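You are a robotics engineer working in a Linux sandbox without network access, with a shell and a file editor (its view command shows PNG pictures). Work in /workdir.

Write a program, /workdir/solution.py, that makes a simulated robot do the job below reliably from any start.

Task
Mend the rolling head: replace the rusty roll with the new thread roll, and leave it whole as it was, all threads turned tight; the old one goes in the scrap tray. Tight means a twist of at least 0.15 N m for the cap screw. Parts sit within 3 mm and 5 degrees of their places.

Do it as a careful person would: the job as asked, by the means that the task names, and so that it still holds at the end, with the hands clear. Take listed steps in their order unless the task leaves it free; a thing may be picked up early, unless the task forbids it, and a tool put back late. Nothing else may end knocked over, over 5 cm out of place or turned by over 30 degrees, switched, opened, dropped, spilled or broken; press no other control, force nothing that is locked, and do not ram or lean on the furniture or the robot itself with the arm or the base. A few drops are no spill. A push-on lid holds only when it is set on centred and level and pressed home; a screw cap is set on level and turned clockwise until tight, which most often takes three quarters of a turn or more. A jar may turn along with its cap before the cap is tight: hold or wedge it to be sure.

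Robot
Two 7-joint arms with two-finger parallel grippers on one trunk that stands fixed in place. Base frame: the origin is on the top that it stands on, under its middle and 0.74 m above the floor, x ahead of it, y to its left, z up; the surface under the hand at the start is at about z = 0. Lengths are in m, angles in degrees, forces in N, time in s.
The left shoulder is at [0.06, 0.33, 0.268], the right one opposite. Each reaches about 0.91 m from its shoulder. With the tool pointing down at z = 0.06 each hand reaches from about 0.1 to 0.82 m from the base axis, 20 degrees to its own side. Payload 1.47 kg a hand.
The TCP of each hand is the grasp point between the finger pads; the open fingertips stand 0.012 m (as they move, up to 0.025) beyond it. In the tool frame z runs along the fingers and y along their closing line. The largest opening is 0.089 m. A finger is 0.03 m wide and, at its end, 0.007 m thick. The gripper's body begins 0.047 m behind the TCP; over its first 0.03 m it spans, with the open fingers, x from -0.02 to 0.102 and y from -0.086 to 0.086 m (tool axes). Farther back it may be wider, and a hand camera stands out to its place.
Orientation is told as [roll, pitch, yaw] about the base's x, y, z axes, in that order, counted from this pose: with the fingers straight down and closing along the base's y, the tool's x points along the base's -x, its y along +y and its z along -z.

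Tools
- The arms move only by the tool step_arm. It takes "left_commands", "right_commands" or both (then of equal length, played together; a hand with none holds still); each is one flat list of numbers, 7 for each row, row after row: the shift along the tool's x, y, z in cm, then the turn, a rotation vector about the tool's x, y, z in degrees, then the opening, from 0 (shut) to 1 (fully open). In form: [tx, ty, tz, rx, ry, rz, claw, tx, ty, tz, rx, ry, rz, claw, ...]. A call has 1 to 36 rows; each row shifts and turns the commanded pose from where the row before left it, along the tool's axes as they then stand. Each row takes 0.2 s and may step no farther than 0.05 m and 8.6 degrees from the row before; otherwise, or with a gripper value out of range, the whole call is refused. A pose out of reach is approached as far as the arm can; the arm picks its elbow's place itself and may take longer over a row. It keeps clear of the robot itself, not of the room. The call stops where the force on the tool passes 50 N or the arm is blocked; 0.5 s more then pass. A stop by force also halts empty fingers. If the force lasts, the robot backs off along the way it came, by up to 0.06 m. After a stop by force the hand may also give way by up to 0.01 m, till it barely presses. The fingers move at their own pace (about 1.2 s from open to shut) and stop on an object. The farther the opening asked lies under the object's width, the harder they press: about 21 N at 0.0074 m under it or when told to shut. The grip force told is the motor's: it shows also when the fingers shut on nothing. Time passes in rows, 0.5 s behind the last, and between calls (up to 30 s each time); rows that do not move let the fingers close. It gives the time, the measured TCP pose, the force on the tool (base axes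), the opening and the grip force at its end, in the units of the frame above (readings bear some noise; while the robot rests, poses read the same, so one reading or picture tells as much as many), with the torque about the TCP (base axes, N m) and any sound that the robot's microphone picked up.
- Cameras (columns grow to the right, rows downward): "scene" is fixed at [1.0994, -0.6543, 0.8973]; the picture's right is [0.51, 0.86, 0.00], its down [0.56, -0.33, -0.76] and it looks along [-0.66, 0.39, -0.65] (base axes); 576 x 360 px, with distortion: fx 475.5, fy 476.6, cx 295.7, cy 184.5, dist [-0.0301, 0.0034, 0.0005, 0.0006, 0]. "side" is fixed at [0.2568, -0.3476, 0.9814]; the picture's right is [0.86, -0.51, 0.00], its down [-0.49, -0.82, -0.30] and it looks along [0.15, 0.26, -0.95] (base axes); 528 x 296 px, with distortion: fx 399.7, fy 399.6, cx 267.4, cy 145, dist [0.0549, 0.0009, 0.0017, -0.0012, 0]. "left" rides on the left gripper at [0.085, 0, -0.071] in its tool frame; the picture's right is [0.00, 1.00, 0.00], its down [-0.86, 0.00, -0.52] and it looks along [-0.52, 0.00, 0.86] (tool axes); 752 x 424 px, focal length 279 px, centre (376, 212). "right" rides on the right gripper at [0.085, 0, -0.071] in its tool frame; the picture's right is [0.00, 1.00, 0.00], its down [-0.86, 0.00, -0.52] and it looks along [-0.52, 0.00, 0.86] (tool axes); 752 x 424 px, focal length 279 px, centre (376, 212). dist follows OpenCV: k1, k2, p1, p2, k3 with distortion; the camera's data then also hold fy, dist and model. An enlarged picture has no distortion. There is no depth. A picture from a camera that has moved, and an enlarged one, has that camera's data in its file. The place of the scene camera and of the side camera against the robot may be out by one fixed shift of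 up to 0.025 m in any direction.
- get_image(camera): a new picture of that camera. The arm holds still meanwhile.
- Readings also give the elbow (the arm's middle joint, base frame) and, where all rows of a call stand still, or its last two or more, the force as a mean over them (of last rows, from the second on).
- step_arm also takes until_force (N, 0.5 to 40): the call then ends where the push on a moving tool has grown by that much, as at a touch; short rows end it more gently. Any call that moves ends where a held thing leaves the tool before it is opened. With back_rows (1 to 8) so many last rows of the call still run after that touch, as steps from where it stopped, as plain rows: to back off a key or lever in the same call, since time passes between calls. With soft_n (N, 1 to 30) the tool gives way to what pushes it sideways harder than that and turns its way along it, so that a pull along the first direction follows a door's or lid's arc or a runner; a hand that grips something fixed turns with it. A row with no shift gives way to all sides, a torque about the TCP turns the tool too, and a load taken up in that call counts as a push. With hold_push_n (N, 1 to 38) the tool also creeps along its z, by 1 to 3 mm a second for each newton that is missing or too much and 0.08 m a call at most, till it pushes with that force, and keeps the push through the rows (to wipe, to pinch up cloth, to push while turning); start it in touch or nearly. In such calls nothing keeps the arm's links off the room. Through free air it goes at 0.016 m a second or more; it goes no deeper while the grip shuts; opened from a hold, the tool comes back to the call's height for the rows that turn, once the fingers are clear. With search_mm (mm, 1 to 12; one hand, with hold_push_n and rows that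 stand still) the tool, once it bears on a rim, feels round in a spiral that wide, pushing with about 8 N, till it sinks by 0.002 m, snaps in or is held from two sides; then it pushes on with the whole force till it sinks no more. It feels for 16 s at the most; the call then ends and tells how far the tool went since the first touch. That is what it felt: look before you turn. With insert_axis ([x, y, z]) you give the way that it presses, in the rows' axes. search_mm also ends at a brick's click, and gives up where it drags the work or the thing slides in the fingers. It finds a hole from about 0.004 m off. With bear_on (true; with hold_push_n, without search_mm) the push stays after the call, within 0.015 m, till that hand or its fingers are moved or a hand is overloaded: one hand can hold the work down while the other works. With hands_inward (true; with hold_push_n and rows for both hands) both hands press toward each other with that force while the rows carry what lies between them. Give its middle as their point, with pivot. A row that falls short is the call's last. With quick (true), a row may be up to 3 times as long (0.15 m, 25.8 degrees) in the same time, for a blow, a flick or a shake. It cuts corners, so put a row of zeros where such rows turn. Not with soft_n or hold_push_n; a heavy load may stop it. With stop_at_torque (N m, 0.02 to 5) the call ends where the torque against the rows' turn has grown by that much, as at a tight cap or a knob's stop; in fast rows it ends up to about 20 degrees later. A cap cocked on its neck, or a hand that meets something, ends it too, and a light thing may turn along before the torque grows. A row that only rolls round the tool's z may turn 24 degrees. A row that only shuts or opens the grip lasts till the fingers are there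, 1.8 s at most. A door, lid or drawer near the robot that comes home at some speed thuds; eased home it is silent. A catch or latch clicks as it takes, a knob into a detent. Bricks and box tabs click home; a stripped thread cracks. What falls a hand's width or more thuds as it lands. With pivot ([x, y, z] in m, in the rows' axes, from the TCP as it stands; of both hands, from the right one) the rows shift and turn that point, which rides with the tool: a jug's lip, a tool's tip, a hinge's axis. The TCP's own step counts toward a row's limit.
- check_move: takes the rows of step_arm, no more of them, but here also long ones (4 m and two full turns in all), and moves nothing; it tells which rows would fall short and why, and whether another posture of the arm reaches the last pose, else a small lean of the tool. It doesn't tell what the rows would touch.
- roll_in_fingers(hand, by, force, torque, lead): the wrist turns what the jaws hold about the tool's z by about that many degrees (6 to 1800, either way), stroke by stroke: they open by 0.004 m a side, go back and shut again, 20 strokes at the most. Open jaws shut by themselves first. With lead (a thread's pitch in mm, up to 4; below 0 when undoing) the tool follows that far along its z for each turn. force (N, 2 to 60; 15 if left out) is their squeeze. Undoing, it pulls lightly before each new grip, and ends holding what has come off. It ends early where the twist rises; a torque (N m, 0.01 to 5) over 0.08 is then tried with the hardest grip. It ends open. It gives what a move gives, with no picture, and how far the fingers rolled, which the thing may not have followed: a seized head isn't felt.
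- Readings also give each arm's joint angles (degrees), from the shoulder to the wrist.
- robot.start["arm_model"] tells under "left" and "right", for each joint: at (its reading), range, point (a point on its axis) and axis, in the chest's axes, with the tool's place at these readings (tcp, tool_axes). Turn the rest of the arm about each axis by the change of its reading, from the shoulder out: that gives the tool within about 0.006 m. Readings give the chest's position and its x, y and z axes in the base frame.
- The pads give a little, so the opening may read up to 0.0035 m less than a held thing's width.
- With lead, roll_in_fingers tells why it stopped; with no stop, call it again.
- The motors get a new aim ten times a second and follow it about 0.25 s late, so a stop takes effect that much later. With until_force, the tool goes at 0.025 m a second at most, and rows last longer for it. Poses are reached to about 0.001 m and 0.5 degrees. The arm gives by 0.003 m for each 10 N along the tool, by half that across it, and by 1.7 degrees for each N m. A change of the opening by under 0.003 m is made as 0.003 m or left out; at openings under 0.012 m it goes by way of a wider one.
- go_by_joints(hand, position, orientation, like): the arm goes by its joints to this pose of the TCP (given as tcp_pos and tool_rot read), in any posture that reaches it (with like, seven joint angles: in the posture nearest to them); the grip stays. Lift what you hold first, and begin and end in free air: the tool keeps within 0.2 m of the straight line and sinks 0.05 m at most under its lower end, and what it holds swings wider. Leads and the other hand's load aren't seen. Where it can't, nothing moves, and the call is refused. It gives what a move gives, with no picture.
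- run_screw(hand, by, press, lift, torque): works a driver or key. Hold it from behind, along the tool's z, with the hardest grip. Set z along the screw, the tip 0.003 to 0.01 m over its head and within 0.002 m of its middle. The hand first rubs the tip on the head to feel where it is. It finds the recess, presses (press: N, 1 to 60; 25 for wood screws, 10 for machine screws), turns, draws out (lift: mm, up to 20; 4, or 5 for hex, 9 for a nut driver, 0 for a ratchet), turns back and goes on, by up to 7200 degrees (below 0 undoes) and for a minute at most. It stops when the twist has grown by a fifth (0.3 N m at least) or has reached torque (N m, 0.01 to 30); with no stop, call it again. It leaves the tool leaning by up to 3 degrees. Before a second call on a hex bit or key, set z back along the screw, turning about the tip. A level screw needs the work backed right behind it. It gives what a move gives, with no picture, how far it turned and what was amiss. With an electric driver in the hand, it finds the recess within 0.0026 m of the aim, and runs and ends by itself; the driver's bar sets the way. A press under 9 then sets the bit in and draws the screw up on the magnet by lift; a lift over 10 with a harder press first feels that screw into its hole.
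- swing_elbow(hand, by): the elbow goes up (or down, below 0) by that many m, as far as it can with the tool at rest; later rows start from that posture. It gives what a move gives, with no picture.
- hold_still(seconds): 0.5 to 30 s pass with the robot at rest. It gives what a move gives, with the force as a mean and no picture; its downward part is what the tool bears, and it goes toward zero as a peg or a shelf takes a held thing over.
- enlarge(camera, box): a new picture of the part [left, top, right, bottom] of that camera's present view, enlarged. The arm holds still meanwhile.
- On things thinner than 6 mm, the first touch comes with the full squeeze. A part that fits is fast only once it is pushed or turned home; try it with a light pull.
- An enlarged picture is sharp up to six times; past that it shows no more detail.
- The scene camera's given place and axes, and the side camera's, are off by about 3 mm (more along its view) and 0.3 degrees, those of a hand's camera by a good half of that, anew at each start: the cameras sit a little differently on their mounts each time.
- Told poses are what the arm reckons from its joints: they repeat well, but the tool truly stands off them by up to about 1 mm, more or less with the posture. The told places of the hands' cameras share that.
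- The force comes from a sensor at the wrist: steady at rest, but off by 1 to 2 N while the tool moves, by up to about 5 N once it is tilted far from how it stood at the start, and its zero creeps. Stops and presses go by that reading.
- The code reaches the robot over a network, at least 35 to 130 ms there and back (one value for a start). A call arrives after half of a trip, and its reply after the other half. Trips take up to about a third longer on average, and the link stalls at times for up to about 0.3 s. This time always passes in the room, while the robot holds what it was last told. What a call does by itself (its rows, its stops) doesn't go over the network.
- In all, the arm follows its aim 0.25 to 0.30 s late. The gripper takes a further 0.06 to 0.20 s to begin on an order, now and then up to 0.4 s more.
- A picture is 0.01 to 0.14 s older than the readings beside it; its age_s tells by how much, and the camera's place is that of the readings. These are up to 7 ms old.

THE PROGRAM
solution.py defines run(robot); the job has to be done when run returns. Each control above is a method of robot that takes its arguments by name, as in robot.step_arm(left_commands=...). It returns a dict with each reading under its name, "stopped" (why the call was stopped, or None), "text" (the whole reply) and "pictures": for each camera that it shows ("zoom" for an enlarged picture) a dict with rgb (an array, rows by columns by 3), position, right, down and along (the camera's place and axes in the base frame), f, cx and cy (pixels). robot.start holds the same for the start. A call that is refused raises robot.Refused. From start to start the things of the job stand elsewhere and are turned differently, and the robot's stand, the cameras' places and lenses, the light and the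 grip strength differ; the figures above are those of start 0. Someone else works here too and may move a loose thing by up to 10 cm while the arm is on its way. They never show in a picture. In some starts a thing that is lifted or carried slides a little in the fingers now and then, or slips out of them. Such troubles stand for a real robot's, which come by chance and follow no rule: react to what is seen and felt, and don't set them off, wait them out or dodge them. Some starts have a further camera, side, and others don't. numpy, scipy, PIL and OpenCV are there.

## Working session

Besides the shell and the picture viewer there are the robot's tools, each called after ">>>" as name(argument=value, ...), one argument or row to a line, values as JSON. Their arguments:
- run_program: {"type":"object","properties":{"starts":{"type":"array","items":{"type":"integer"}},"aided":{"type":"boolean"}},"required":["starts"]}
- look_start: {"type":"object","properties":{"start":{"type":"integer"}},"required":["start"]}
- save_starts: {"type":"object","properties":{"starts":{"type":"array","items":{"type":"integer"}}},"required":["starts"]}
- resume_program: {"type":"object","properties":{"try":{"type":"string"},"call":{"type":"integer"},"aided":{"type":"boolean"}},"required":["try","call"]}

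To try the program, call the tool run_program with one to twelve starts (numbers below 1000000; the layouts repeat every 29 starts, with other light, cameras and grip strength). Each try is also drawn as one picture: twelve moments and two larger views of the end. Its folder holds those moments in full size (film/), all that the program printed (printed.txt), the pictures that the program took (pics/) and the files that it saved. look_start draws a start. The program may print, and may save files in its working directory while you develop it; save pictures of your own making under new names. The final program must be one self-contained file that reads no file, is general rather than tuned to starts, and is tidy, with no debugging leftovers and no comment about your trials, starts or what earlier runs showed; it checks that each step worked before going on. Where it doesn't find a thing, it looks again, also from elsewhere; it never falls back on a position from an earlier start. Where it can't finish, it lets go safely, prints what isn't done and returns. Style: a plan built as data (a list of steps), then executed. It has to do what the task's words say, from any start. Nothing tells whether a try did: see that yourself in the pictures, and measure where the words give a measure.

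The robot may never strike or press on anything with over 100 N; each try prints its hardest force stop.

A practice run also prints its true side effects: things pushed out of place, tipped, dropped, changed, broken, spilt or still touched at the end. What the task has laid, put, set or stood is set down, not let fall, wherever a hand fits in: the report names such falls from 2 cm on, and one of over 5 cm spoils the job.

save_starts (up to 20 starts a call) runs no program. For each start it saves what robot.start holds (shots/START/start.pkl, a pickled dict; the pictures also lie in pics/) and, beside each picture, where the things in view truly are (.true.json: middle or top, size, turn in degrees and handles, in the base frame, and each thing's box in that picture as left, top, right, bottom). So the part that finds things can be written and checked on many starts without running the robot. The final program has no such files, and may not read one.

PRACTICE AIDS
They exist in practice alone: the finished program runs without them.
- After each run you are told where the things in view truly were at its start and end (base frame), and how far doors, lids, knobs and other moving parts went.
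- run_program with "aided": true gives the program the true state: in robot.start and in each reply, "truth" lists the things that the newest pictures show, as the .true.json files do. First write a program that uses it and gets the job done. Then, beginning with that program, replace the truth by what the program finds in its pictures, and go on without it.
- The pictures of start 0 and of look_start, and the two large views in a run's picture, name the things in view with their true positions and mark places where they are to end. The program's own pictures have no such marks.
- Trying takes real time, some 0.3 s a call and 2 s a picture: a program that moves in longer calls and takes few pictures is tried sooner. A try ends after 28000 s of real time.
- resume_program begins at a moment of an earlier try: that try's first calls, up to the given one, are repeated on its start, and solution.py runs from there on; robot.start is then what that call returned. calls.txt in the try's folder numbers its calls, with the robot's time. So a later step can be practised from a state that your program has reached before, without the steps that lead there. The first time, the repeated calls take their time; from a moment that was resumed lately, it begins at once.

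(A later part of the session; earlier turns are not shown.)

>>> run_program(
  starts=[58,60,62,66,67,72,79,81],
  aided=true,
)

```text
start 58: the program ran to its end; ended at 625 s after 271 calls; force stops 0; side effects: chipped roll was dropped, not set down; picture: runs/025_start58/film.png
truly, at the start (base frame, m): thread roll middle [0.233, -0.257, 0.013], turned 141.0 degrees; bronze thrust washer middle [0.367, -0.199, 0.073], turned -45.0 degrees; thread roll middle [0.419, -0.185, 0.057], turned -45.0 degrees; bronze thrust washer middle [0.419, -0.185, 0.073], turned -45.0 degrees; thread roll middle [0.381, -0.147, 0.057], turned -45.0 degrees; bronze thrust washer middle [0.381, -0.147, 0.073], turned -45.0 degrees; front plate middle [0.383, -0.182, 0.089], turned -45.0 degrees; cap screw middle [0.367, -0.199, 0.082], turned -45.0 degrees; cap screw middle [0.419, -0.185, 0.082], turned -45.0 degrees; cap screw middle [0.381, -0.147, 0.082], turned -45.0 degrees; rusty roll middle [0.367, -0.199, 0.057], turned -45.0 degrees; scrap tray top [0.226, -0.005, 0.004], turned -47.0 degrees; leaflet middle [0.615, -0.003, 0.133], turned -54.0 degrees; tee handled hex key middle [0.555, -0.301, 0.058], turned -45.0 degrees; scrap tray middle [0.226, -0.005, 0.015], turned -47.0 degrees
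truly, at the end (base frame, m): thread roll middle [0.348, -0.361, 0.025], turned 24.0 degrees; bronze thrust washer middle [0.262, -0.144, 0.003], turned -96.0 degrees; thread roll middle [0.419, -0.185, 0.057], turned -45.0 degrees; bronze thrust washer middle [0.419, -0.185, 0.073], turned -45.0 degrees; thread roll middle [0.381, -0.147, 0.057], turned -45.0 degrees; bronze thrust washer middle [0.381, -0.147, 0.073], turned -45.0 degrees; front plate middle [0.405, -0.151, 0.089], turned -105.0 degrees; cap screw middle [0.381, -0.147, 0.089], turned 64.0 degrees; cap screw middle [0.419, -0.185, 0.089], turned 72.0 degrees; cap screw middle [0.434, -0.133, 0.075], turned 61.0 degrees; rusty roll middle [0.31, -0.381, 0.013], turned -91.0 degrees; scrap tray top [0.226, -0.005, 0.004], turned -47.0 degrees; tee handled hex key middle [0.348, -0.279, 0.009], turned 50.0 degrees; scrap tray middle [0.226, -0.005, 0.015], turned -47.0 degrees; leaflet middle [0.615, -0.003, 0.133], turned -54.0 degrees

start 60: the program ran to its end; ended at 629 s after 283 calls; force stops 0; side effects: chipped roll was dropped, not set down; picture: runs/025_start60/film.png
truly, at the start (base frame, m): thread roll middle [0.217, 0.326, 0.013], turned -120.0 degrees; bronze thrust washer middle [0.296, 0.128, 0.073], turned -135.0 degrees; thread roll middle [0.31, 0.076, 0.057], turned -135.0 degrees; thread roll middle [0.348, 0.114, 0.057], turned -135.0 degrees; bronze thrust washer middle [0.348, 0.114, 0.073], turned -135.0 degrees; front plate middle [0.313, 0.111, 0.089], turned -135.0 degrees; cap screw middle [0.296, 0.128, 0.082], turned -135.0 degrees; cap screw middle [0.31, 0.076, 0.082], turned -135.0 degrees; cap screw middle [0.348, 0.114, 0.082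], turned -135.0 degrees; rusty roll middle [0.296, 0.128, 0.057], turned -135.0 degrees; scrap tray top [0.443, 0.287, 0.004], turned -162.0 degrees; leaflet middle [0.574, 0.0, 0.133], turned -135.0 degrees; tee handled hex key middle [0.194, -0.06, 0.058], turned -135.0 degrees; scrap tray middle [0.443, 0.287, 0.015], turned -162.0 degrees
truly, at the end (base frame, m): thread roll middle [0.143, 0.064, 0.013], turned 143.0 degrees; bronze thrust washer middle [0.3, 0.251, 0.003], turned -121.0 degrees; thread roll middle [0.31, 0.076, 0.057], turned -135.0 degrees; bronze thrust washer middle [0.31, 0.076, 0.073], turned -135.0 degrees; thread roll middle [0.348, 0.114, 0.057], turned -135.0 degrees; bronze thrust washer middle [0.348, 0.114, 0.073], turned -135.0 degrees; front plate middle [0.344, 0.09, 0.089], turned 166.0 degrees; cap screw middle [0.348, 0.114, 0.089], turned -55.0 degrees; cap screw middle [0.316, 0.07, 0.09], turned 19.0 degrees; cap screw middle [0.311, -0.001, 0.011], turned -21.0 degrees; rusty roll middle [0.392, 0.334, 0.013], turned -6.0 degrees; scrap tray top [0.45, 0.279, 0.004], turned -157.0 degrees; tee handled hex key middle [0.529, 0.277, 0.029], turned -126.0 degrees; scrap tray middle [0.45, 0.279, 0.015], turned -157.0 degrees; leaflet middle [0.574, 0.0, 0.133], turned -135.0 degrees

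start 62: the program ran to its end; ended at 564 s after 243 calls; force stops 0; side effects: chipped roll was dropped, not set down; picture: runs/025_start62/film.png
truly, at the start (base frame, m): thread roll middle [0.326, 0.192, 0.013], turned 141.0 degrees; bronze thrust washer middle [0.226, 0.057, 0.073], turned -135.0 degrees; thread roll middle [0.239, 0.005, 0.057], turned -135.0 degrees; bronze thrust washer middle [0.239, 0.005, 0.073], turned -135.0 degrees; thread roll middle [0.277, 0.043, 0.057], turned -135.0 degrees; bronze thrust washer middle [0.277, 0.043, 0.073], turned -135.0 degrees; front plate middle [0.242, 0.041, 0.089], turned -135.0 degrees; cap screw middle [0.226, 0.057, 0.082], turned -135.0 degrees; cap screw middle [0.239, 0.005, 0.082], turned -135.0 degrees; cap screw middle [0.277, 0.043, 0.082], turned -135.0 degrees; rusty roll middle [0.226, 0.057, 0.057], turned -135.0 degrees; scrap tray top [0.466, 0.162, 0.004], turned -135.0 degrees; leaflet middle [0.481, -0.07, 0.133], turned -136.0 degrees; tee handled hex key middle [0.124, -0.131, 0.058], turned -135.0 degrees; scrap tray middle [0.466, 0.162, 0.015], turned -135.0 degrees
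truly, at the end (base frame, m): thread roll middle [0.234, 0.29, 0.013], turned -62.0 degrees; bronze thrust washer middle [0.243, 0.145, 0.003], turned -137.0 degrees; thread roll middle [0.239, 0.005, 0.057], turned -135.0 degrees; bronze thrust washer middle [0.239, 0.005, 0.073], turned -135.0 degrees; thread roll middle [0.277, 0.043, 0.057], turned -135.0 degrees; bronze thrust washer middle [0.277, 0.043, 0.073], turned -135.0 degrees; front plate middle [0.273, 0.019, 0.089], turned 165.0 degrees; cap screw middle [0.277, 0.043, 0.089], turned 0.0 degrees; cap screw middle [0.239, 0.005, 0.089], turned 5.0 degrees; cap screw middle [0.291, -0.009, 0.075], turned -27.0 degrees; rusty roll middle [0.0, 0.243, 0.023], turned 13.0 degrees; scrap tray top [0.466, 0.162, 0.004], turned -135.0 degrees; tee handled hex key middle [0.124, -0.131, 0.058], turned -135.0 degrees; leaflet middle [0.481, -0.07, 0.133], turned -136.0 degrees

start 66: the program ran to its end; ended at 601 s after 257 calls; force stops 0; side effects: chipped roll was dropped, not set down; picture: runs/025_start66/film.png
truly, at the start (base frame, m): thread roll middle [0.362, 0.318, 0.013], turned -173.0 degrees; bronze thrust washer middle [0.296, 0.199, 0.073], turned -135.0 degrees; thread roll middle [0.31, 0.147, 0.057], turned -135.0 degrees; bronze thrust washer middle [0.31, 0.147, 0.073], turned -135.0 degrees; thread roll middle [0.348, 0.185, 0.057], turned -135.0 degrees; bronze thrust washer middle [0.348, 0.185, 0.073], turned -135.0 degrees; front plate middle [0.313, 0.182, 0.089], turned -135.0 degrees; cap screw middle [0.296, 0.199, 0.082], turned -135.0 degrees; cap screw middle [0.31, 0.147, 0.082], turned -135.0 degrees; cap screw middle [0.348, 0.185,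 0.082], turned -135.0 degrees; rusty roll middle [0.296, 0.199, 0.057], turned -135.0 degrees; scrap tray top [0.55, 0.279, 0.004], turned -155.0 degrees; leaflet middle [0.41, -0.088, 0.133], turned -151.0 degrees; tee handled hex key middle [0.194, 0.011, 0.058], turned -135.0 degrees; scrap tray middle [0.55, 0.279, 0.015], turned -155.0 degrees
truly, at the end (base frame, m): thread roll middle [0.018, 0.066, 0.013], turned 165.0 degrees; bronze thrust washer middle [0.226, 0.094, 0.003], turned 104.0 degrees; thread roll middle [0.31, 0.147, 0.057], turned -135.0 degrees; bronze thrust washer middle [0.31, 0.147, 0.073], turned -135.0 degrees; thread roll middle [0.348, 0.185, 0.057], turned -135.0 degrees; bronze thrust washer middle [0.348, 0.185, 0.073], turned -135.0 degrees; front plate middle [0.344, 0.161, 0.089], turned 165.0 degrees; cap screw middle [0.348, 0.185, 0.089], turned -27.0 degrees; cap screw middle [0.31, 0.147, 0.089], turned -25.0 degrees; cap screw middle [0.363, 0.132, 0.077], turned -27.0 degrees; rusty roll middle [0.276, -0.066, 0.013], turned 4.0 degrees; scrap tray top [0.55, 0.279, 0.004], turned -155.0 degrees; tee handled hex key middle [0.132, 0.205, 0.009], turned -45.0 degrees; leaflet middle [0.431, -0.115, 0.133], turned -146.0 degrees; scrap tray middle [0.55, 0.279, 0.015], turned -155.0 degrees

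start 67: the program ran to its end; ended at 615 s after 286 calls; force stops 0; side effects: chipped roll was dropped, not set down; picture: runs/025_start67/film.png
truly, at the start (base frame, m): thread roll middle [0.036, -0.128, 0.013], turned -88.0 degrees; thread roll middle [0.215, -0.177, 0.057], turned -90.0 degrees; thread roll middle [0.215, -0.123, 0.057], turned -90.0 degrees; front plate middle [0.192, -0.15, 0.089], turned -90.0 degrees; cap screw middle [0.169, -0.15, 0.082], turned -90.0 degrees; cap screw middle [0.215, -0.123, 0.082], turned -90.0 degrees; rusty roll middle [0.169, -0.15, 0.057], turned -90.0 degrees; scrap tray top [0.169, 0.093, 0.004], turned -58.0 degrees; leaflet middle [0.508, -0.097, 0.133], turned -92.0 degrees; tee handled hex key middle [0.23, -0.355, 0.058], turned -90.0 degrees
truly, at the end (base frame, m): thread roll middle [0.131, -0.263, 0.013], turned -146.0 degrees; bronze thrust washer middle [0.165, -0.029, 0.003], turned 79.0 degrees; thread roll middle [0.216, -0.177, 0.057], turned -90.0 degrees; bronze thrust washer middle [0.215, -0.177, 0.073], turned -90.0 degrees; thread roll middle [0.216, -0.123, 0.057], turned -90.0 degrees; bronze thrust washer middle [0.216, -0.123, 0.073], turned -90.0 degrees; front plate middle [0.231, -0.144, 0.089], turned -152.0 degrees; cap screw middle [0.079, -0.217, 0.011], turned 132.0 degrees; cap screw middle [0.216, -0.177, 0.089], turned 19.0 degrees; cap screw middle [0.264, -0.153, 0.074], turned 20.0 degrees; rusty roll middle [0.239, -0.014, 0.013], turned -6.0 degrees; scrap tray top [0.169, 0.093, 0.004], turned -58.0 degrees; tee handled hex key middle [0.385, -0.098, 0.009], turned 157.0 degrees; leaflet middle [0.508, -0.097, 0.133], turned -92.0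 degrees; scrap tray middle [0.169, 0.093, 0.015], turned -58.0 degrees

start 72: the program ran to its end; ended at 645 s after 297 calls; force stops 0; side effects: none; picture: runs/025_start72/film.png
truly, at the start (base frame, m): thread roll middle [0.148, -0.211, 0.013], turned -78.0 degrees; bronze thrust washer middle [0.296, -0.128, 0.073], turned -45.0 degrees; thread roll middle [0.348, -0.114, 0.057], turned -45.0 degrees; bronze thrust washer middle [0.348, -0.114, 0.073], turned -45.0 degrees; thread roll middle [0.31, -0.076, 0.057], turned -45.0 degrees; front plate middle [0.313, -0.112, 0.089], turned -45.0 degrees; cap screw middle [0.296, -0.128, 0.082], turned -45.0 degrees; cap screw middle [0.348, -0.114, 0.082], turned -45.0 degrees; cap screw middle [0.31, -0.076, 0.082], turned -45.0 degrees; rusty roll middle [0.296, -0.128, 0.057], turned -45.0 degrees; scrap tray top [0.155, 0.111, 0.004], turned -66.0 degrees; tee handled hex key middle [0.484, -0.23, 0.058], turned -45.0 degrees; leaflet middle [0.563, -0.02, 0.133], turned -59.0 degrees
truly, at the end (base frame, m): thread roll middle [0.328, -0.224, 0.023], turned 124.0 degrees; bronze thrust washer middle [0.098, -0.194, 0.003], turned -178.0 degrees; thread roll middle [0.348, -0.114, 0.057], turned -45.0 degrees; bronze thrust washer middle [0.348, -0.114, 0.073], turned -45.0 degrees; thread roll middle [0.31, -0.076, 0.057], turned -45.0 degrees; bronze thrust washer middle [0.31, -0.076, 0.073], turned -45.0 degrees; front plate middle [0.334, -0.081, 0.089], turned -105.0 degrees; cap screw middle [0.31, -0.076, 0.089], turned 62.0 degrees; cap screw middle [0.348, -0.114, 0.089], turned 65.0 degrees; cap screw middle [0.339, -0.081, 0.05], turned 178.0 degrees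; rusty roll middle [0.467, -0.388, 0.013], turned 67.0 degrees; scrap tray top [0.155, 0.111, 0.004], turned -66.0 degrees; tee handled hex key middle [0.13, -0.252, 0.054], turned -128.0 degrees; scrap tray middle [0.155, 0.111, 0.015], turned -66.0 degrees; leaflet middle [0.563, -0.02, 0.133], turned -59.0 degrees

start 79: the program ran to its end; ended at 605 s after 258 calls; force stops 0; side effects: chipped roll was dropped, not set down; picture: runs/025_start79/film.png
truly, at the start (base frame, m): thread roll middle [0.484, -0.202, 0.013], turned 44.0 degrees; bronze thrust washer middle [0.332, -0.234, 0.073], turned -45.0 degrees; thread roll middle [0.383, -0.22, 0.057], turned -45.0 degrees; thread roll middle [0.346, -0.182, 0.057], turned -45.0 degrees; bronze thrust washer middle [0.346, -0.182, 0.073], turned -45.0 degrees; front plate middle [0.348, -0.218, 0.089], turned -45.0 degrees; cap screw middle [0.332, -0.234, 0.082], turned -45.0 degrees; cap screw middle [0.383, -0.22, 0.082], turned -45.0 degrees; cap screw middle [0.346, -0.182, 0.082], turned -45.0 degrees; rusty roll middle [0.332, -0.234, 0.057], turned -45.0 degrees; scrap tray top [0.205, -0.085, 0.004], turned 79.0 degrees; leaflet middle [0.593, -0.026, 0.133], turned -45.0 degrees; scrap tray middle [0.205, -0.085, 0.015], turned 79.0 degrees; tee handled hex key middle [0.52, -0.336, 0.058], turned -45.0 degrees
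truly, at the end (base frame, m): thread roll middle [0.032, -0.418, 0.013], turned 90.0 degrees; bronze thrust washer middle [0.27, -0.298, 0.003], turned 93.0 degrees; thread roll middle [0.383, -0.22, 0.057], turned -45.0 degrees; bronze thrust washer middle [0.383, -0.22, 0.073], turned -45.0 degrees; thread roll middle [0.346, -0.182, 0.057], turned -45.0 degrees; bronze thrust washer middle [0.346, -0.182, 0.073], turned -45.0 degrees; front plate middle [0.369, -0.187, 0.089], turned -104.0 degrees; cap screw middle [0.346, -0.182, 0.089], turned 63.0 degrees; cap screw middle [0.383, -0.22, 0.089], turned 67.0 degrees; cap screw middle [0.397, -0.169, 0.075], turned 73.0 degrees; rusty roll middle [0.354, -0.024, 0.013], turned -15.0 degrees; scrap tray top [0.205, -0.085, 0.004], turned 79.0 degrees; tee handled hex key middle [0.242, 0.023, 0.009], turned -95.0 degrees; scrap tray middle [0.205, -0.085, 0.015], turned 79.0 degrees; leaflet middle [0.594, -0.026, 0.133], turned -45.0 degrees

start 81: the program ran to its end; ended at 541 s after 232 calls; force stops 0; side effects: chipped roll was dropped, not set down; picture: runs/025_start81/film.png
truly, at the start (base frame, m): thread roll middle [0.073, -0.122, 0.013], turned 68.0 degrees; thread roll middle [0.216, -0.177, 0.057], turned -90.0 degrees; thread roll middle [0.216, -0.123, 0.057], turned -90.0 degrees; front plate middle [0.192, -0.15, 0.089], turned -90.0 degrees; cap screw middle [0.169, -0.15, 0.082], turned -90.0 degrees; cap screw middle [0.216, -0.177, 0.082], turned -90.0 degrees; cap screw middle [0.216, -0.123, 0.082], turned -90.0 degrees; rusty roll middle [0.169, -0.15, 0.057], turned -90.0 degrees; scrap tray top [0.189, 0.069, 0.004], turned -99.0 degrees; leaflet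 middle [0.502, -0.075, 0.133], turned -91.0 degrees; tee handled hex key middle [0.23, -0.355, 0.058], turned -90.0 degrees; scrap tray middle [0.189, 0.069, 0.015], turned -99.0 degrees
truly, at the end (base frame, m): thread roll middle [0.073, -0.123, 0.013], turned 68.0 degrees; bronze thrust washer middle [0.275, -0.103, 0.008], turned -58.0 degrees; thread roll middle [0.216, -0.177, 0.057], turned -90.0 degrees; bronze thrust washer middle [0.216, -0.177, 0.073], turned -90.0 degrees; thread roll middle [0.216, -0.123, 0.057], turned -90.0 degrees; bronze thrust washer middle [0.216, -0.123, 0.073], turned -90.0 degrees; front plate middle [0.229, -0.143, 0.089], turned -150.0 degrees; cap screw middle [0.216, -0.123, 0.089], turned -23.0 degrees; cap screw middle [0.216, -0.177, 0.089], turned 12.0 degrees; cap screw middle [0.262, -0.149, 0.075], turned 19.0 degrees; rusty roll middle [0.073, -0.125, 0.039], turned 86.0 degrees; scrap tray top [0.192, 0.074, 0.004], turned -101.0 degrees; tee handled hex key middle [0.07, 0.025, 0.009], turned -136.0 degrees; scrap tray middle [0.192, 0.074, 0.015], turned -101.0 degrees
```

```bash
cd /workdir; ls; wc -l src/*.py; cat tools/build.sh; cat src/a_head.py src/b_arm.py
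```

```text
pics
runs
shots
solution.py
src
src_v1
start0
tools
view
   72 src/a_head.py
  196 src/b_arm.py
  185 src/c_view.py
   77 src/d_parts.py
   85 src/e_room.py
  174 src/f_fit.py
  271 src/g_hands.py
  396 src/h_job.py
 1456 total
#!/bin/bash
# build.sh [final|extra files]
cd /workdir
if [ "$1" = final ]; then cat src/[a-z]_*.py > solution.py; else cat src/[a-z]_*.py tools/trace.py "$@" > solution.py; fi
python3 -c "import ast;ast.parse(open('solution.py').read())" && wc -l solution.py
"""Mend the rolling head: swap its rusty thread roll for the new one.

The cap screws are spun out with the fingers and ride in the front plate while it
is lifted off.  Plate and washer wait on the table, the rusty roll goes into the
scrap tray, the new roll, the washer and the plate go back on, and the screws are
spun in and tightened with the hex key.  Everything is found with the hand cameras.
Lengths are in m, angles in degrees, forces in N.
"""
from collections import namedtuple
from dataclasses import dataclass

import cv2
import numpy as np
from scipy import ndimage
from scipy.optimize import least_squares
from scipy.signal import find_peaks
from scipy.spatial.transform import Rotation


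class Trouble(Exception):
    """A step did not work out."""


# ---------------------------------------------------------------- geometry

UP = np.array([0.0, 0.0, 1.0])
TOOL_DOWN = np.diag([-1.0, 1.0, -1.0])


def unit(angle):
    return np.stack([np.cos(np.radians(angle)), np.sin(np.radians(angle))], axis=-1)


def bearing(v):
    return np.degrees(np.arctan2(v[..., 1], v[..., 0]))


def distance(a, b):
    """Distance as seen from above."""
    return np.linalg.norm(np.asarray(a)[..., :2] - np.asarray(b)[..., :2], axis=-1)


def wrap(angle, period=360.0):
    return (angle + period / 2) % period - period / 2


def at(xy, z):
    """The point or points at this height over xy."""
    xy = np.asarray(xy, float)
    return np.stack(np.broadcast_arrays(xy[..., 0], xy[..., 1], z), axis=-1)


def turn(axis, angle):
    """Rotation matrix or matrices about one axis."""
    vectors = np.radians(angle)[..., None] * np.eye(3)["xyz".index(axis)]
    return Rotation.from_rotvec(vectors).as_matrix()


def turn_between(a, b):
    """The rotation vector, in a's axes and degrees, that takes axes a to axes b."""
    return Rotation.from_matrix(a.T @ b).as_rotvec(degrees=True)


def pointing_down(yaw, pitch=0.0):
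    """Tool axes for fingers down at this yaw, then pitched about their closing line."""
    return turn("z", yaw) @ TOOL_DOWN @ turn("y", pitch)


def yaw_and_pitch(axes):
    yaw = bearing(axes[:, 1]) - 90
    rest = pointing_down(yaw).T @ axes
    return yaw, np.degrees(np.arctan2(rest[0, 2], rest[0, 0]))


# ---------------------------------------------------------------- the arms

SHOULDERS = {"left": np.array([0.06, 0.33]), "right": np.array([0.06, -0.33])}
FULL_GAP = 0.0889
MAX_ROWS = 36
ROW_TURN = 8.0
WRIST_RANGE = (25.0, 335.0)             # tool yaw, counted from the arm's own heading
GIVE = np.array([0.00015, 0.00015, 0.0003])     # m for each N, in tool axes
SHOULDER_GAP = 0.22                     # the hand passes its own shoulder no nearer
ELBOW_STRAY = 0.08
CLEAR_HEIGHT = 0.13                     # all that lies or stands on the table is lower
LOOKOUT_HEIGHT = 0.38
CAMERA_AT = np.array([0.085, 0.0, -0.071])
CAMERA_AXES = np.array([[0.0, 1.0, 0.0], [-0.855, 0.0, -0.519], [-0.519, 0.0, 0.855]])
CAMERA_FOCAL, PICTURE_SIZE = 279.0, np.array([752, 424])


def fingertip(gap):
    """How far the fingertips stand beyond the TCP; the fingers swing on links."""
    return 0.0254 - 0.0542 + float(np.sqrt(0.0542 ** 2 - ((gap - 0.018) / 2) ** 2))


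class Arm:
    """One arm: its latest readings, the pose that it was last told, and its camera."""

    def __init__(self, robot, side):
        self.robot, self.side, self.shoulder = robot, side, SHOULDERS[side]
        self._read(robot.start)
        self.aim, self.aim_axes, self.claw = self.pos, self.axes, 1.0
        self.rest = self.force, self.moment     # as last read in free air
        self.hang = 0.0                 # how far a held thing reaches below the TCP
        self.parked = False
        self.camera_at = CAMERA_AT
        self.table_colour = None

    def _read(self, reply):
        def reading(name):
            return np.array(reply[f"{self.side}_{name}"], float)

        self.pos = reading("tcp_pos")
        self.axes = Rotation.from_euler("xyz", reading("tool_rot"), degrees=True).as_matrix() @ TOOL_DOWN
        self.force, self.moment = reading("wrist_force"), reading("moment")
        self.gap = float(reading("finger_gap"))
        self.last_joint, self.elbow = reading("joint angles")[6], reading("elbow")

    def _rows(self, poses):
        pos, axes, rows = self.aim, self.aim_axes, []
        for next_pos, next_axes, claw in poses:
            rows += [*(axes.T @ (next_pos - pos) * 100), *turn_between(axes, next_axes), claw]
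            pos, axes = next_pos, next_axes
        return {f"{self.side}_commands": [round(float(value), 5) for value in rows]}

    def play(self, poses, **options):
        """Run through (position, axes, claw) poses, one a row; False if that was cut short."""
        self.parked = False
        for first in range(0, len(poses), MAX_ROWS):
            batch = poses[first:first + MAX_ROWS]
            reply = self.robot.step_arm(**self._rows(batch), **options)
            self._read(reply)
            self.aim, self.aim_axes, self.claw = batch[-1]
            if reply["stopped"]:
                self.aim = self.pos - self.given()
                self.aim_axes = self.axes
                return False
        return True

    def push(self):
        """The force that meets the tool."""
        return self.force - self.rest[0]

    def given(self):
        """How far the tool has given way to that force."""
        return self.axes @ (GIVE * (self.push() @ self.axes))

    def torque_about(self, point):
        """The torque that meets the tool about the upright through this point, in N m."""
        return float((self.moment - self.rest[1] + np.cross(self.pos - point, self.push()))[2])

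    def _arrived(self):
        """In free air: is the tool at its aim?  Also keeps the reckoned aim from drifting."""
        miss, twist = self.pos - self.aim, turn_between(self.aim_axes, self.axes)
        there = np.linalg.norm(miss) < 0.002 and np.linalg.norm(twist) < 1.5
        share = 0.25 if there else 1.0
        if there:
            self.rest = self.force, self.moment
        self.aim = self.aim + share * miss
        self.aim_axes = self.aim_axes @ Rotation.from_rotvec(share * twist, degrees=True).as_matrix()
        return there

    def _straight(self, pos, axes, step):
        twist = turn_between(self.aim_axes, self.aim_axes if axes is None else axes)
        count = 1 + int(max(np.linalg.norm(pos - self.aim) / step, np.linalg.norm(twist) / ROW_TURN))
        return [(self.aim + share * (pos - self.aim),
                 self.aim_axes @ Rotation.from_rotvec(share * twist, degrees=True).as_matrix(),
                 self.claw) for share in np.arange(1, count + 1) / count]

    def move(self, pos, axes=None, step=0.02):
        """A straight move through free air."""
        return self.play(self._straight(pos, axes, step)) and self._arrived()

    def feel(self, pos, axes=None, step=0.004, limit=7.0):
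        """A slow straight move that ends at a touch; True if the tool got all the way."""
        self.play(self._straight(pos, axes, step), until_force=limit)
        return np.linalg.norm(self.pos - pos) < 0.002

    def swing(self, pos, axes):
        """A slow level move on the arc that goes with the tool's turn; it ends at a touch."""
        poses = self._straight(pos, axes, 0.005)
        angle = wrap(yaw_and_pitch(axes)[0] - yaw_and_pitch(self.aim_axes)[0])
        chord = pos - self.aim
        for i, share in enumerate(np.arange(1, len(poses) + 1) / len(poses)):
            length = share * np.sinc(share * angle / 360) / np.sinc(angle / 360)
            poses[i] = (self.aim + length * turn("z", (share - 1) * angle / 2) @ chord, *poses[i][1:])
        self.play(poses, until_force=8.0)

    def press(self, pos, axes=None):
        """A short move that goes on against a touch, as far as the arm gives."""
        self.play(self._straight(pos, axes, 0.003))

    def set_gap(self, gap):
        self.play([(self.aim, self.aim_axes, min(1.0, gap / FULL_GAP))])

    def heading(self, pos):
        return bearing(np.asarray(pos)[..., :2] - self.shoulder)

    def wrist(self, pos, yaw):
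        return (yaw - self.heading(pos)) % 360

    def wrist_allows(self, pos, yaw):
        return WRIST_RANGE[0] <= self.wrist(pos, yaw) <= WRIST_RANGE[1]

    def _route(self, pos, yaw, pitch, step=0.04, row_turn=ROW_TURN):
        """Where to rise to, and the poses from there to above pos, with the wrist in its range."""
        lowest = CLEAR_HEIGHT + max(self.hang, fingertip(0.018))
        heights = np.clip([self.aim[2], pos[2]], lowest, LOOKOUT_HEIGHT)
        heights[0] = max(heights[0], min(heights[1], LOOKOUT_HEIGHT - 0.05))
        shares = np.linspace(0, 1, 400)
        way = self.aim[:2] + shares[:, None] * (pos[:2] - self.aim[:2]) - self.shoulder
        radii = np.linalg.norm(way, axis=1)
        way *= np.maximum(1, min(SHOULDER_GAP, radii[0], radii[-1]) / radii)[:, None]
        points = at(way + self.shoulder, np.interp(shares, [0, 1], heights))
        yaw_now, pitch_now = yaw_and_pitch(self.aim_axes)
        wrist_now = 180 + self.last_joint * np.sign(self.shoulder[1])
        wrist_now += wrap(self.wrist(self.aim, yaw_now) - wrist_now)
        yaws = self.heading(points) + np.interp(shares, [0, 1], [wrist_now, self.wrist(pos, yaw)])
        pitches = np.interp(shares, [0, 1], [pitch_now, pitch])
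        rows = np.cumsum(np.maximum(np.linalg.norm(np.diff(points, axis=0), axis=1) / step,
                                    np.hypot(np.diff(yaws), np.diff(pitches)) / row_turn) + 1e-9)
        picks = np.searchsorted(rows, np.linspace(0, rows[-1], int(rows[-1] * 1.05) + 2)[1:] - 1e-12) + 1
        return points[0], [(points[i], pointing_down(yaws[i], pitches[i]), self.claw) for i in picks]

    def reaches(self, pos, yaw, pitch=0.0):
        """Can the hand get there, and a little lower and nearer to its shoulder?"""
        if not self.wrist_allows(pos, yaw):
            return False
        pos = pos - at(0.005 * unit(self.heading(pos)), 0.005)
        top, poses = self._route(pos, yaw, pitch, step=0.1, row_turn=30.0)
        poses = [(top, self.aim_axes, self.claw), *poses, (pos, *poses[-1][1:])]
        return "fall short" not in self.robot.check_move(**self._rows(poses))["text"]

    def travel(self, pos, yaw, pitch=0.0):
        """Go to pos or, where that is low, to the clear height above it."""
        top, poses = self._route(pos, yaw, pitch, step=0.03 if self.hang else 0.04)
        went = abs(top[2] - self.aim[2]) < 0.01 or self.play(self._straight(top, None, 0.03))
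        went = went and self._right_elbow() and self.play(poses) and self._arrived()
        return went and (pos[2] < self.aim[2] + 0.005 or self.move(pos, step=0.04))

    def _right_elbow(self):
        """Bring an elbow that has swung out back up: the arm is less true with it out."""
        if abs((self.elbow[:2] - self.shoulder) @ unit(self.heading(self.pos) + 90)) > ELBOW_STRAY:
            self._read(self.robot.swing_elbow(hand=self.side, by=0.3))
        return True

    def park(self):
        """Fold up high in front of the shoulder, out of the other arm's way."""
        if not self.parked:
            pos = at(self.shoulder + [0.23, 0.0], 0.55)
            self.travel(pos, 180.0) or self.travel(pos, 180.0)
            self.parked = np.linalg.norm(self.pos - pos) < 0.03
        return self.parked

    def _view(self, picture):
        return View(picture, self.pos + self.axes @ self.camera_at, self.table_colour)

    def look(self):
        return self._view(self.robot.get_image(camera=self.side)["pictures"][self.side])

    def look_closely(self, point, radius):
        """An enlarged picture of what lies within radius of the point."""
        local = CAMERA_AXES @ ((point - self.pos) @ self.axes - self.camera_at)
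        half = PICTURE_SIZE / 2 * np.clip(CAMERA_FOCAL * radius / local[2] / 212, 1 / 5, 1)
        middle = np.clip(PICTURE_SIZE / 2 + CAMERA_FOCAL * local[:2] / local[2], half, PICTURE_SIZE - half)
        box = [int(round(value)) for value in (*(middle - half), *(middle + half))]
        return self._view(self.robot.enlarge(camera=self.side, box=box)["pictures"]["zoom"])
```

```bash
cd /workdir; cat src/c_view.py src/d_parts.py
```

```text
# ---------------------------------------------------------------- pictures

STRONG_EDGE = 0.025
NEAR, FAR = 1, -1

# Colours as ranges of hue, saturation and value.
COLOURS = {
    "red": ((-20, 11), (0.26, 1.0), (0.08, 1.0)),
    "orange": ((11, 30), (0.42, 1.0), (0.5, 1.0)),
    "handle": ((5, 36), (0.3, 1.0), (0.12, 1.0)),
    "rust": ((9, 31), (0.25, 1.0), (0.1, 0.65)),
    "bronze": ((32, 56), (0.38, 1.0), (0.2, 1.0)),
    "blue": ((200, 240), (0.42, 1.0), (0.15, 1.0)),
}


def tint(rgb):
    """Colour without brightness: the logarithms of red and of blue over green."""
    tone = np.log(cv2.GaussianBlur(rgb.astype(np.float32), (0, 0), 0.8) + 4)
    return tone[..., [0, 2]] - tone[..., 1:2]


def table_colour(views):
    """Tint and brightness of the table: the commonest colour in the views that is not grey."""
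    tints = np.vstack([tint(view.rgb)[::4, ::4].reshape(-1, 2) for view in views])
    greens = np.concatenate([view.rgb[::4, ::4, 1].ravel() for view in views])
    coloured = (np.hypot(*tints.T) > 0.18) & (greens > 50)
    counts, *bins = np.histogram2d(*tints[coloured].T, bins=60, range=[[-1.2, 1.2]] * 2)
    peak = np.unravel_index(ndimage.gaussian_filter(counts, 1).argmax(), counts.shape)
    near = np.hypot(*(tints - [bins[0][peak[0]] + 0.02, bins[1][peak[1]] + 0.02]).T) < 0.15
    return np.median(tints[near], axis=0), float(np.median(greens[near]))


def sample(image, pixels):
    """The image's values at these pixels, 0 outside it."""
    flat = np.clip(pixels, -9, 9000).reshape(-1, 2).astype(np.float32)
    padded = np.pad(flat, ((0, -len(flat) % 1024), (0, 0))).reshape(-1, 1024, 2)
    values = cv2.remap(image, padded, None, cv2.INTER_LINEAR).reshape(-1, *image.shape[2:])
    return values[:len(flat)].reshape(*pixels.shape[:-1], *image.shape[2:])


class View:
    """One picture, the place that it was taken from, and the table's colour in that camera."""

    def __init__(self, picture, eye, table):
        self.rgb, self.eye, self.table = picture["rgb"], eye, table
        self.axes = np.array([picture[name] for name in ("right", "down", "along")], float)
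        self.focal = picture["f"]
        self.centre = np.array([picture["cx"], picture["cy"]], float)
        self._tensors = {}

    def project(self, points):
        local = (np.asarray(points, float) - self.eye) @ self.axes.T
        return self.centre + self.focal * local[..., :2] / np.maximum(local[..., 2:], 1e-3)

    def shows(self, pixels):
        height, width = self.rgb.shape[:2]
        return np.all((pixels >= 2) & (pixels <= [width - 3, height - 3]), axis=-1)

    def mask(self, colour):
        """1 where the picture has this colour, else 0."""
        rgb = cv2.GaussianBlur(self.rgb.astype(np.float32) / 255, (0, 0), 0.7)
        if colour in COLOURS:
            hsv = cv2.cvtColor(rgb, cv2.COLOR_RGB2HSV)
            hsv[..., 0] = (hsv[..., 0] + 30) % 360 - 30
            low, high = np.array(COLOURS[colour]).T
            return np.all((hsv >= low) & (hsv <= high), axis=2).astype(np.float32)
        tints, brightness = tint(self.rgb), rgb[..., 1] * 255 / self.table[1]
        table = (np.linalg.norm(tints - self.table[0], axis=2) < 0.16) & (brightness > 0.3)
        grey = ~table & (np.linalg.norm(tints, axis=2) < 0.3)
        masks = {"table": table, "steel": grey & (brightness > 0.8), "dark": brightness < 0.72}
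        return masks[colour].astype(np.float32)

    def edge_strength(self, pixels, normals, blur=0):
        """How much more the colour changes across an edge at these pixels than along it."""
        if blur not in self._tensors:
            tone = cv2.GaussianBlur(np.sqrt(self.rgb.astype(np.float32) / 255), (0, 0), 0.8)
            gx, gy = (cv2.Sobel(tone, cv2.CV_32F, i, 1 - i, scale=0.125) for i in (1, 0))
            tensor = np.dstack([(gx * gx - gy * gy).mean(2), (2 * gx * gy).mean(2)])
            if blur:
                size = np.linalg.norm(tensor, axis=2, keepdims=True) + 1e-12
                tensor = cv2.GaussianBlur(tensor / size * np.tanh(size / STRONG_EDGE ** 2), (0, 0), blur)
            self._tensors[blur] = tensor
        tensor = sample(self._tensors[blur], pixels)
        nx, ny = normals[..., 0], normals[..., 1]
        return tensor[..., 0] * (nx * nx - ny * ny) + tensor[..., 1] * 2 * nx * ny


def rim(radius, z, seen=0, centre=(0.0, 0.0), arc=(0.0, 360.0)):
    """Points on a level circle, as rows of (point, tangent, facing).

    seen is NEAR or FAR for a rim that shows only where its outside faces the eye or faces away.
    """
    count = max(4, int(radius * np.radians(arc[1] - arc[0]) / 0.0012))
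    out = at(unit(arc[0] + (np.arange(count) + 0.5) * (arc[1] - arc[0]) / count), 0.0)
    return np.stack([at(centre, z) + radius * out, np.cross(UP, out), seen * out], axis=1)


def outline(corners, radius, z, seen=0):
    """The level outline at this distance around a polygon, in the form that rim gives."""
    pieces = []
    for i, corner in enumerate(corners):
        after = corners[(i + 1) % len(corners)]
        first, last = bearing(corner - corners[i - 1]) - 90, bearing(after - corner) - 90
        pieces.append(rim(radius, z, seen, corner, (first, first + (last - first) % 360)))
        out = at(unit(last), 0.0)
        side = np.linspace(at(corner, z), at(after, z), int(distance(corner, after) / 0.0015))
        pieces.append(np.stack(np.broadcast_arrays(side + radius * out, np.cross(UP, out), seen * out), axis=1))
    return np.vstack(pieces)


def draw(view, edges, origin, axes):
    """Pixels and picture normals of a part's edges at one pose or many, and which are seen."""
    points, tangents, facing = (edges[:, i] @ np.swapaxes(axes, -1, -2) for i in range(3))
    points = points + origin[..., None, :]
    pixels = view.project(points)
    along = view.project(points + 1e-4 * tangents) - pixels
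    normals = along[..., ::-1] * [1, -1] / (np.linalg.norm(along, axis=-1, keepdims=True) + 1e-9)
    visible = (np.sum(facing * (view.eye - points), axis=-1) >= 0) & view.shows(pixels)
    return pixels, normals, visible


def snap(view, pixels, normals, reach):
    """The way from each pixel along its normal to the best edge within reach, and its weight."""
    steps = np.arange(-reach - 0.5, reach + 0.51, 0.25)
    probes = pixels[:, None] + steps[:, None] * normals[:, None]
    strength = np.sqrt(np.maximum(view.edge_strength(probes, normals[:, None]), 0))
    strength = ndimage.gaussian_filter1d(strength, 2.0, axis=1, mode="nearest")
    peaks, inner = np.zeros_like(strength), strength[:, 1:-1]
    peaks[:, 1:-1] = np.where((inner > strength[:, :-2]) & (inner >= strength[:, 2:]), inner, 0)
    peaks = np.tanh(peaks / STRONG_EDGE)
    best = np.argmax(peaks * np.exp(-0.5 * (steps / reach) ** 2), axis=1)
    return steps[best], peaks[np.arange(len(best)), best]


def refine(sights, edges, guess, sway):
    """Fit the parameters of a part's pose to the edges in each (view, pose function) pair.

    sway tells how far each parameter may be from its guess.  Gives the parameters and the
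    share of the part's edges that the pictures then bear out.
    """
    guess = found = np.array(guess, float)

    def misses(parameters, matches):
        out = []
        for (view, pose), (points, targets, normals, weight) in zip(sights, matches):
            origin, axes = pose(parameters)
            out.append(np.sum((view.project(points @ axes.T + origin) - targets) * normals, axis=1) * weight)
        return np.concatenate(out + [(parameters - guess) / sway])

    for reach in (4.0, 3.0, 2.0, 1.5):
        matches = []
        for view, pose in sights:
            pixels, normals, visible = draw(view, edges, *pose(found))
            if visible.sum() < 10:
                return found, 0.0
            pixels, normals = pixels[visible], normals[visible]
            way, weight = snap(view, pixels, normals, reach)
            matches.append((edges[visible, 0], pixels + way[:, None] * normals, normals, weight))
        found = least_squares(misses, found, loss="soft_l1", f_scale=0.4, x_scale=sway,
                              max_nfev=8, args=(matches,)).x
    weights = np.concatenate([match[3] for match in matches])
    return found, float(np.mean((weights > 0.25) & (np.abs(misses(found, matches)[:len(weights)]) < weights)))


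def match(view, edges, pose, ranges):
    """Search each parameter's (low, high, step) for the part, and refine the best few poses.

    A step should move the part's edges by about a millimetre.  Gives what refine gives.
    """
    steps = np.array([step for _, _, step in ranges])
    grid = np.stack(np.meshgrid(*[np.arange(low, high + step / 2, step) for low, high, step in ranges],
                                indexing="ij"), axis=-1)
    trials, few = grid.reshape(-1, len(ranges)), edges[::1 + len(edges) // 160]
    blur = max(1, round(0.0005 * view.focal / np.linalg.norm(pose(trials.mean(0))[0] - view.eye)))
    scores = []
    for batch in np.array_split(trials, 1 + len(trials) // 1000):
        pixels, normals, visible = draw(view, few, *pose(batch))
        scores.append(np.sum(view.edge_strength(pixels, normals, blur) * visible, axis=1))
    scores = np.concatenate(scores).reshape(grid.shape[:-1])
    peaks = np.where(scores == ndimage.maximum_filter(scores, 3), scores, -np.inf).ravel()
    best = [i for i in np.argsort(-peaks)[:4] if peaks[i] > -np.inf]
    return max((refine([(view, pose)], edges, trials[i], 2 * steps) for i in best), key=lambda fit: fit[1])


# ---------------------------------------------------------------- the things of the job

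# Heights in the head: where a roll, a washer and the plate bear, and the screws' heads when tight.
ROLL_SEAT, WASHER_SEAT, PLATE_SEAT, SCREW_TOP = 0.044, 0.070, 0.076, 0.092
PIN_TOP = 0.082
PINS = 0.031 * unit(np.array([0.0, 120.0, 240.0]))
SCREW_WIDTH, THREAD_LENGTH, THREAD_PITCH = 0.013, 0.008, 0.00125
TRAY_FLOOR = 0.004
# The key, from the middle of its handle: the way to its tip, and the three corners that a hand
# camera sees it end at (tip, near and far end of the handle), as along, down and rounding radius.
KEY_LENGTH, KEY_DEPTH = 0.099, 0.004
KEY_CORNERS = np.array([[0.0023, 0.0985, 0.0008], [0.0355, 0.006, 0.004], [-0.0325, -0.004, 0.004]])
HOLDER_FLOOR, HOLDER_TOP = 0.004, 0.045


def screw_edges(centre):
    """The head of a screw that bears on the plate."""
    return np.vstack([rim(0.0065, 0.0155, FAR, centre), rim(0.0065, 0.008, NEAR, centre)])


BARE_PLATE_EDGES = np.vstack([
    rim(0.009, 0.0245), rim(0.0105, 0.026), rim(0.0124, 0.026), rim(0.013, 0.008, NEAR),
    outline(PINS, 0.014, 0.008), outline(PINS, 0.014, 0.0, NEAR)])
PLATE_EDGES = np.vstack([BARE_PLATE_EDGES, *map(screw_edges, PINS)])
ROLL_EDGES = np.vstack([
    rim(0.0082, 0.025, FAR), rim(0.0092, 0.026), rim(0.0205, 0.026), rim(0.0212, 0.0254, NEAR),
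    rim(0.023, 0.0238, NEAR), rim(0.023, 0.0038, NEAR)])
WASHER_EDGES = np.vstack([
    rim(0.0083, 0.0008, FAR), rim(0.0083, 0.0052, FAR), rim(0.0091, 0.006), rim(0.0146, 0.006),
    rim(0.015, 0.0053, NEAR), rim(0.015, 0.0004, NEAR)])
HOLE_EDGES = np.vstack([rim(0.0055, HOLDER_TOP), rim(0.004, HOLDER_TOP - 0.0015)])

# radius, height: the space that it takes.  look: how it shows from afar, as rings of
# (colour, height, inner radius, outer radius, share of the ring that has the colour).
# period: the turn after which it looks the same, 0 if it is round.  grip: its width, the
# fingertips' height over its underside, and how far off its middle the pads take it.
@dataclass(eq=False)
class Thing:
    name: str
    radius: float
    height: float
    look: tuple
    edges: np.ndarray = None
    period: float = 0
    grip: tuple = None


Grip = namedtuple("Grip", "width tips offset")
Place = namedtuple("Place", "pos yaw")      # pos is the middle of the underside

HEAD = Thing("rolling head", 0.093, 0.102, (
    ("steel", 0.086, 0.013, 0.024, 0.9), ("dark", 0.012, 0.056, 0.066, 0.8),
    ("table", 0.0, 0.097, 0.11, 0.9)))
KEY = Thing("hex key", 0.06, 0.112, (
    ("orange", 0.105, 0.0, 0.007, 1.0), ("orange", 0.105, 0.025, 0.036, 0.17),
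    ("blue", 0.01, 0.015, 0.04, 0.3)), grip=Grip(0.018, None, 0.0))
HOLE = Thing("key holder's hole", 0.004, HOLDER_TOP, (), HOLE_EDGES)
TRAY = Thing("scrap tray", 0.083, 0.03, (
    ("red", 0.02, 0.03, 0.05, 1.0), ("red", 0.02, 0.05, 0.07, 0.7),
    ("table", 0.015, 0.088, 0.1, 0.9)), period=180)
PLATE = Thing("front plate", 0.045, 0.026, (
    ("steel", 0.012, 0.013, 0.026, 0.8), ("table", 0.008, 0.048, 0.058, 0.9)),
    BARE_PLATE_EDGES, 120, Grip(0.026, 0.012, 0.0085))
WASHER = Thing("washer", 0.015, 0.006, (
    ("bronze", 0.005, 0.01, 0.014, 0.9), ("table", 0.003, 0.02, 0.028, 0.9)),
    WASHER_EDGES, 0, Grip(0.030, 0.001, 0.0))
RUSTY_ROLL = Thing("rusty roll", 0.023, 0.026, (
    ("rust", 0.026, 0.011, 0.02, 0.8), ("rust", 0.026, 0.0, 0.011, 0.6)),
    ROLL_EDGES, 0, Grip(0.046, 0.003, 0.0))
NEW_ROLL = Thing("new roll", 0.023, 0.026, (
    ("steel", 0.026, 0.011, 0.02, 0.95), ("table", 0.018, 0.03, 0.035, 0.95),
    ("table", 0.018, 0.035, 0.04, 0.95)),
    ROLL_EDGES, 0, Grip(0.046, 0.003, 0.0))
# The coloured oblongs that show from above: colour, height, length and width.
OBLONGS = {KEY: ("handle", HOLDER_FLOOR + KEY_LENGTH, 0.076, 0.018), TRAY: ("red", 0.03, 0.13, 0.1)}
```

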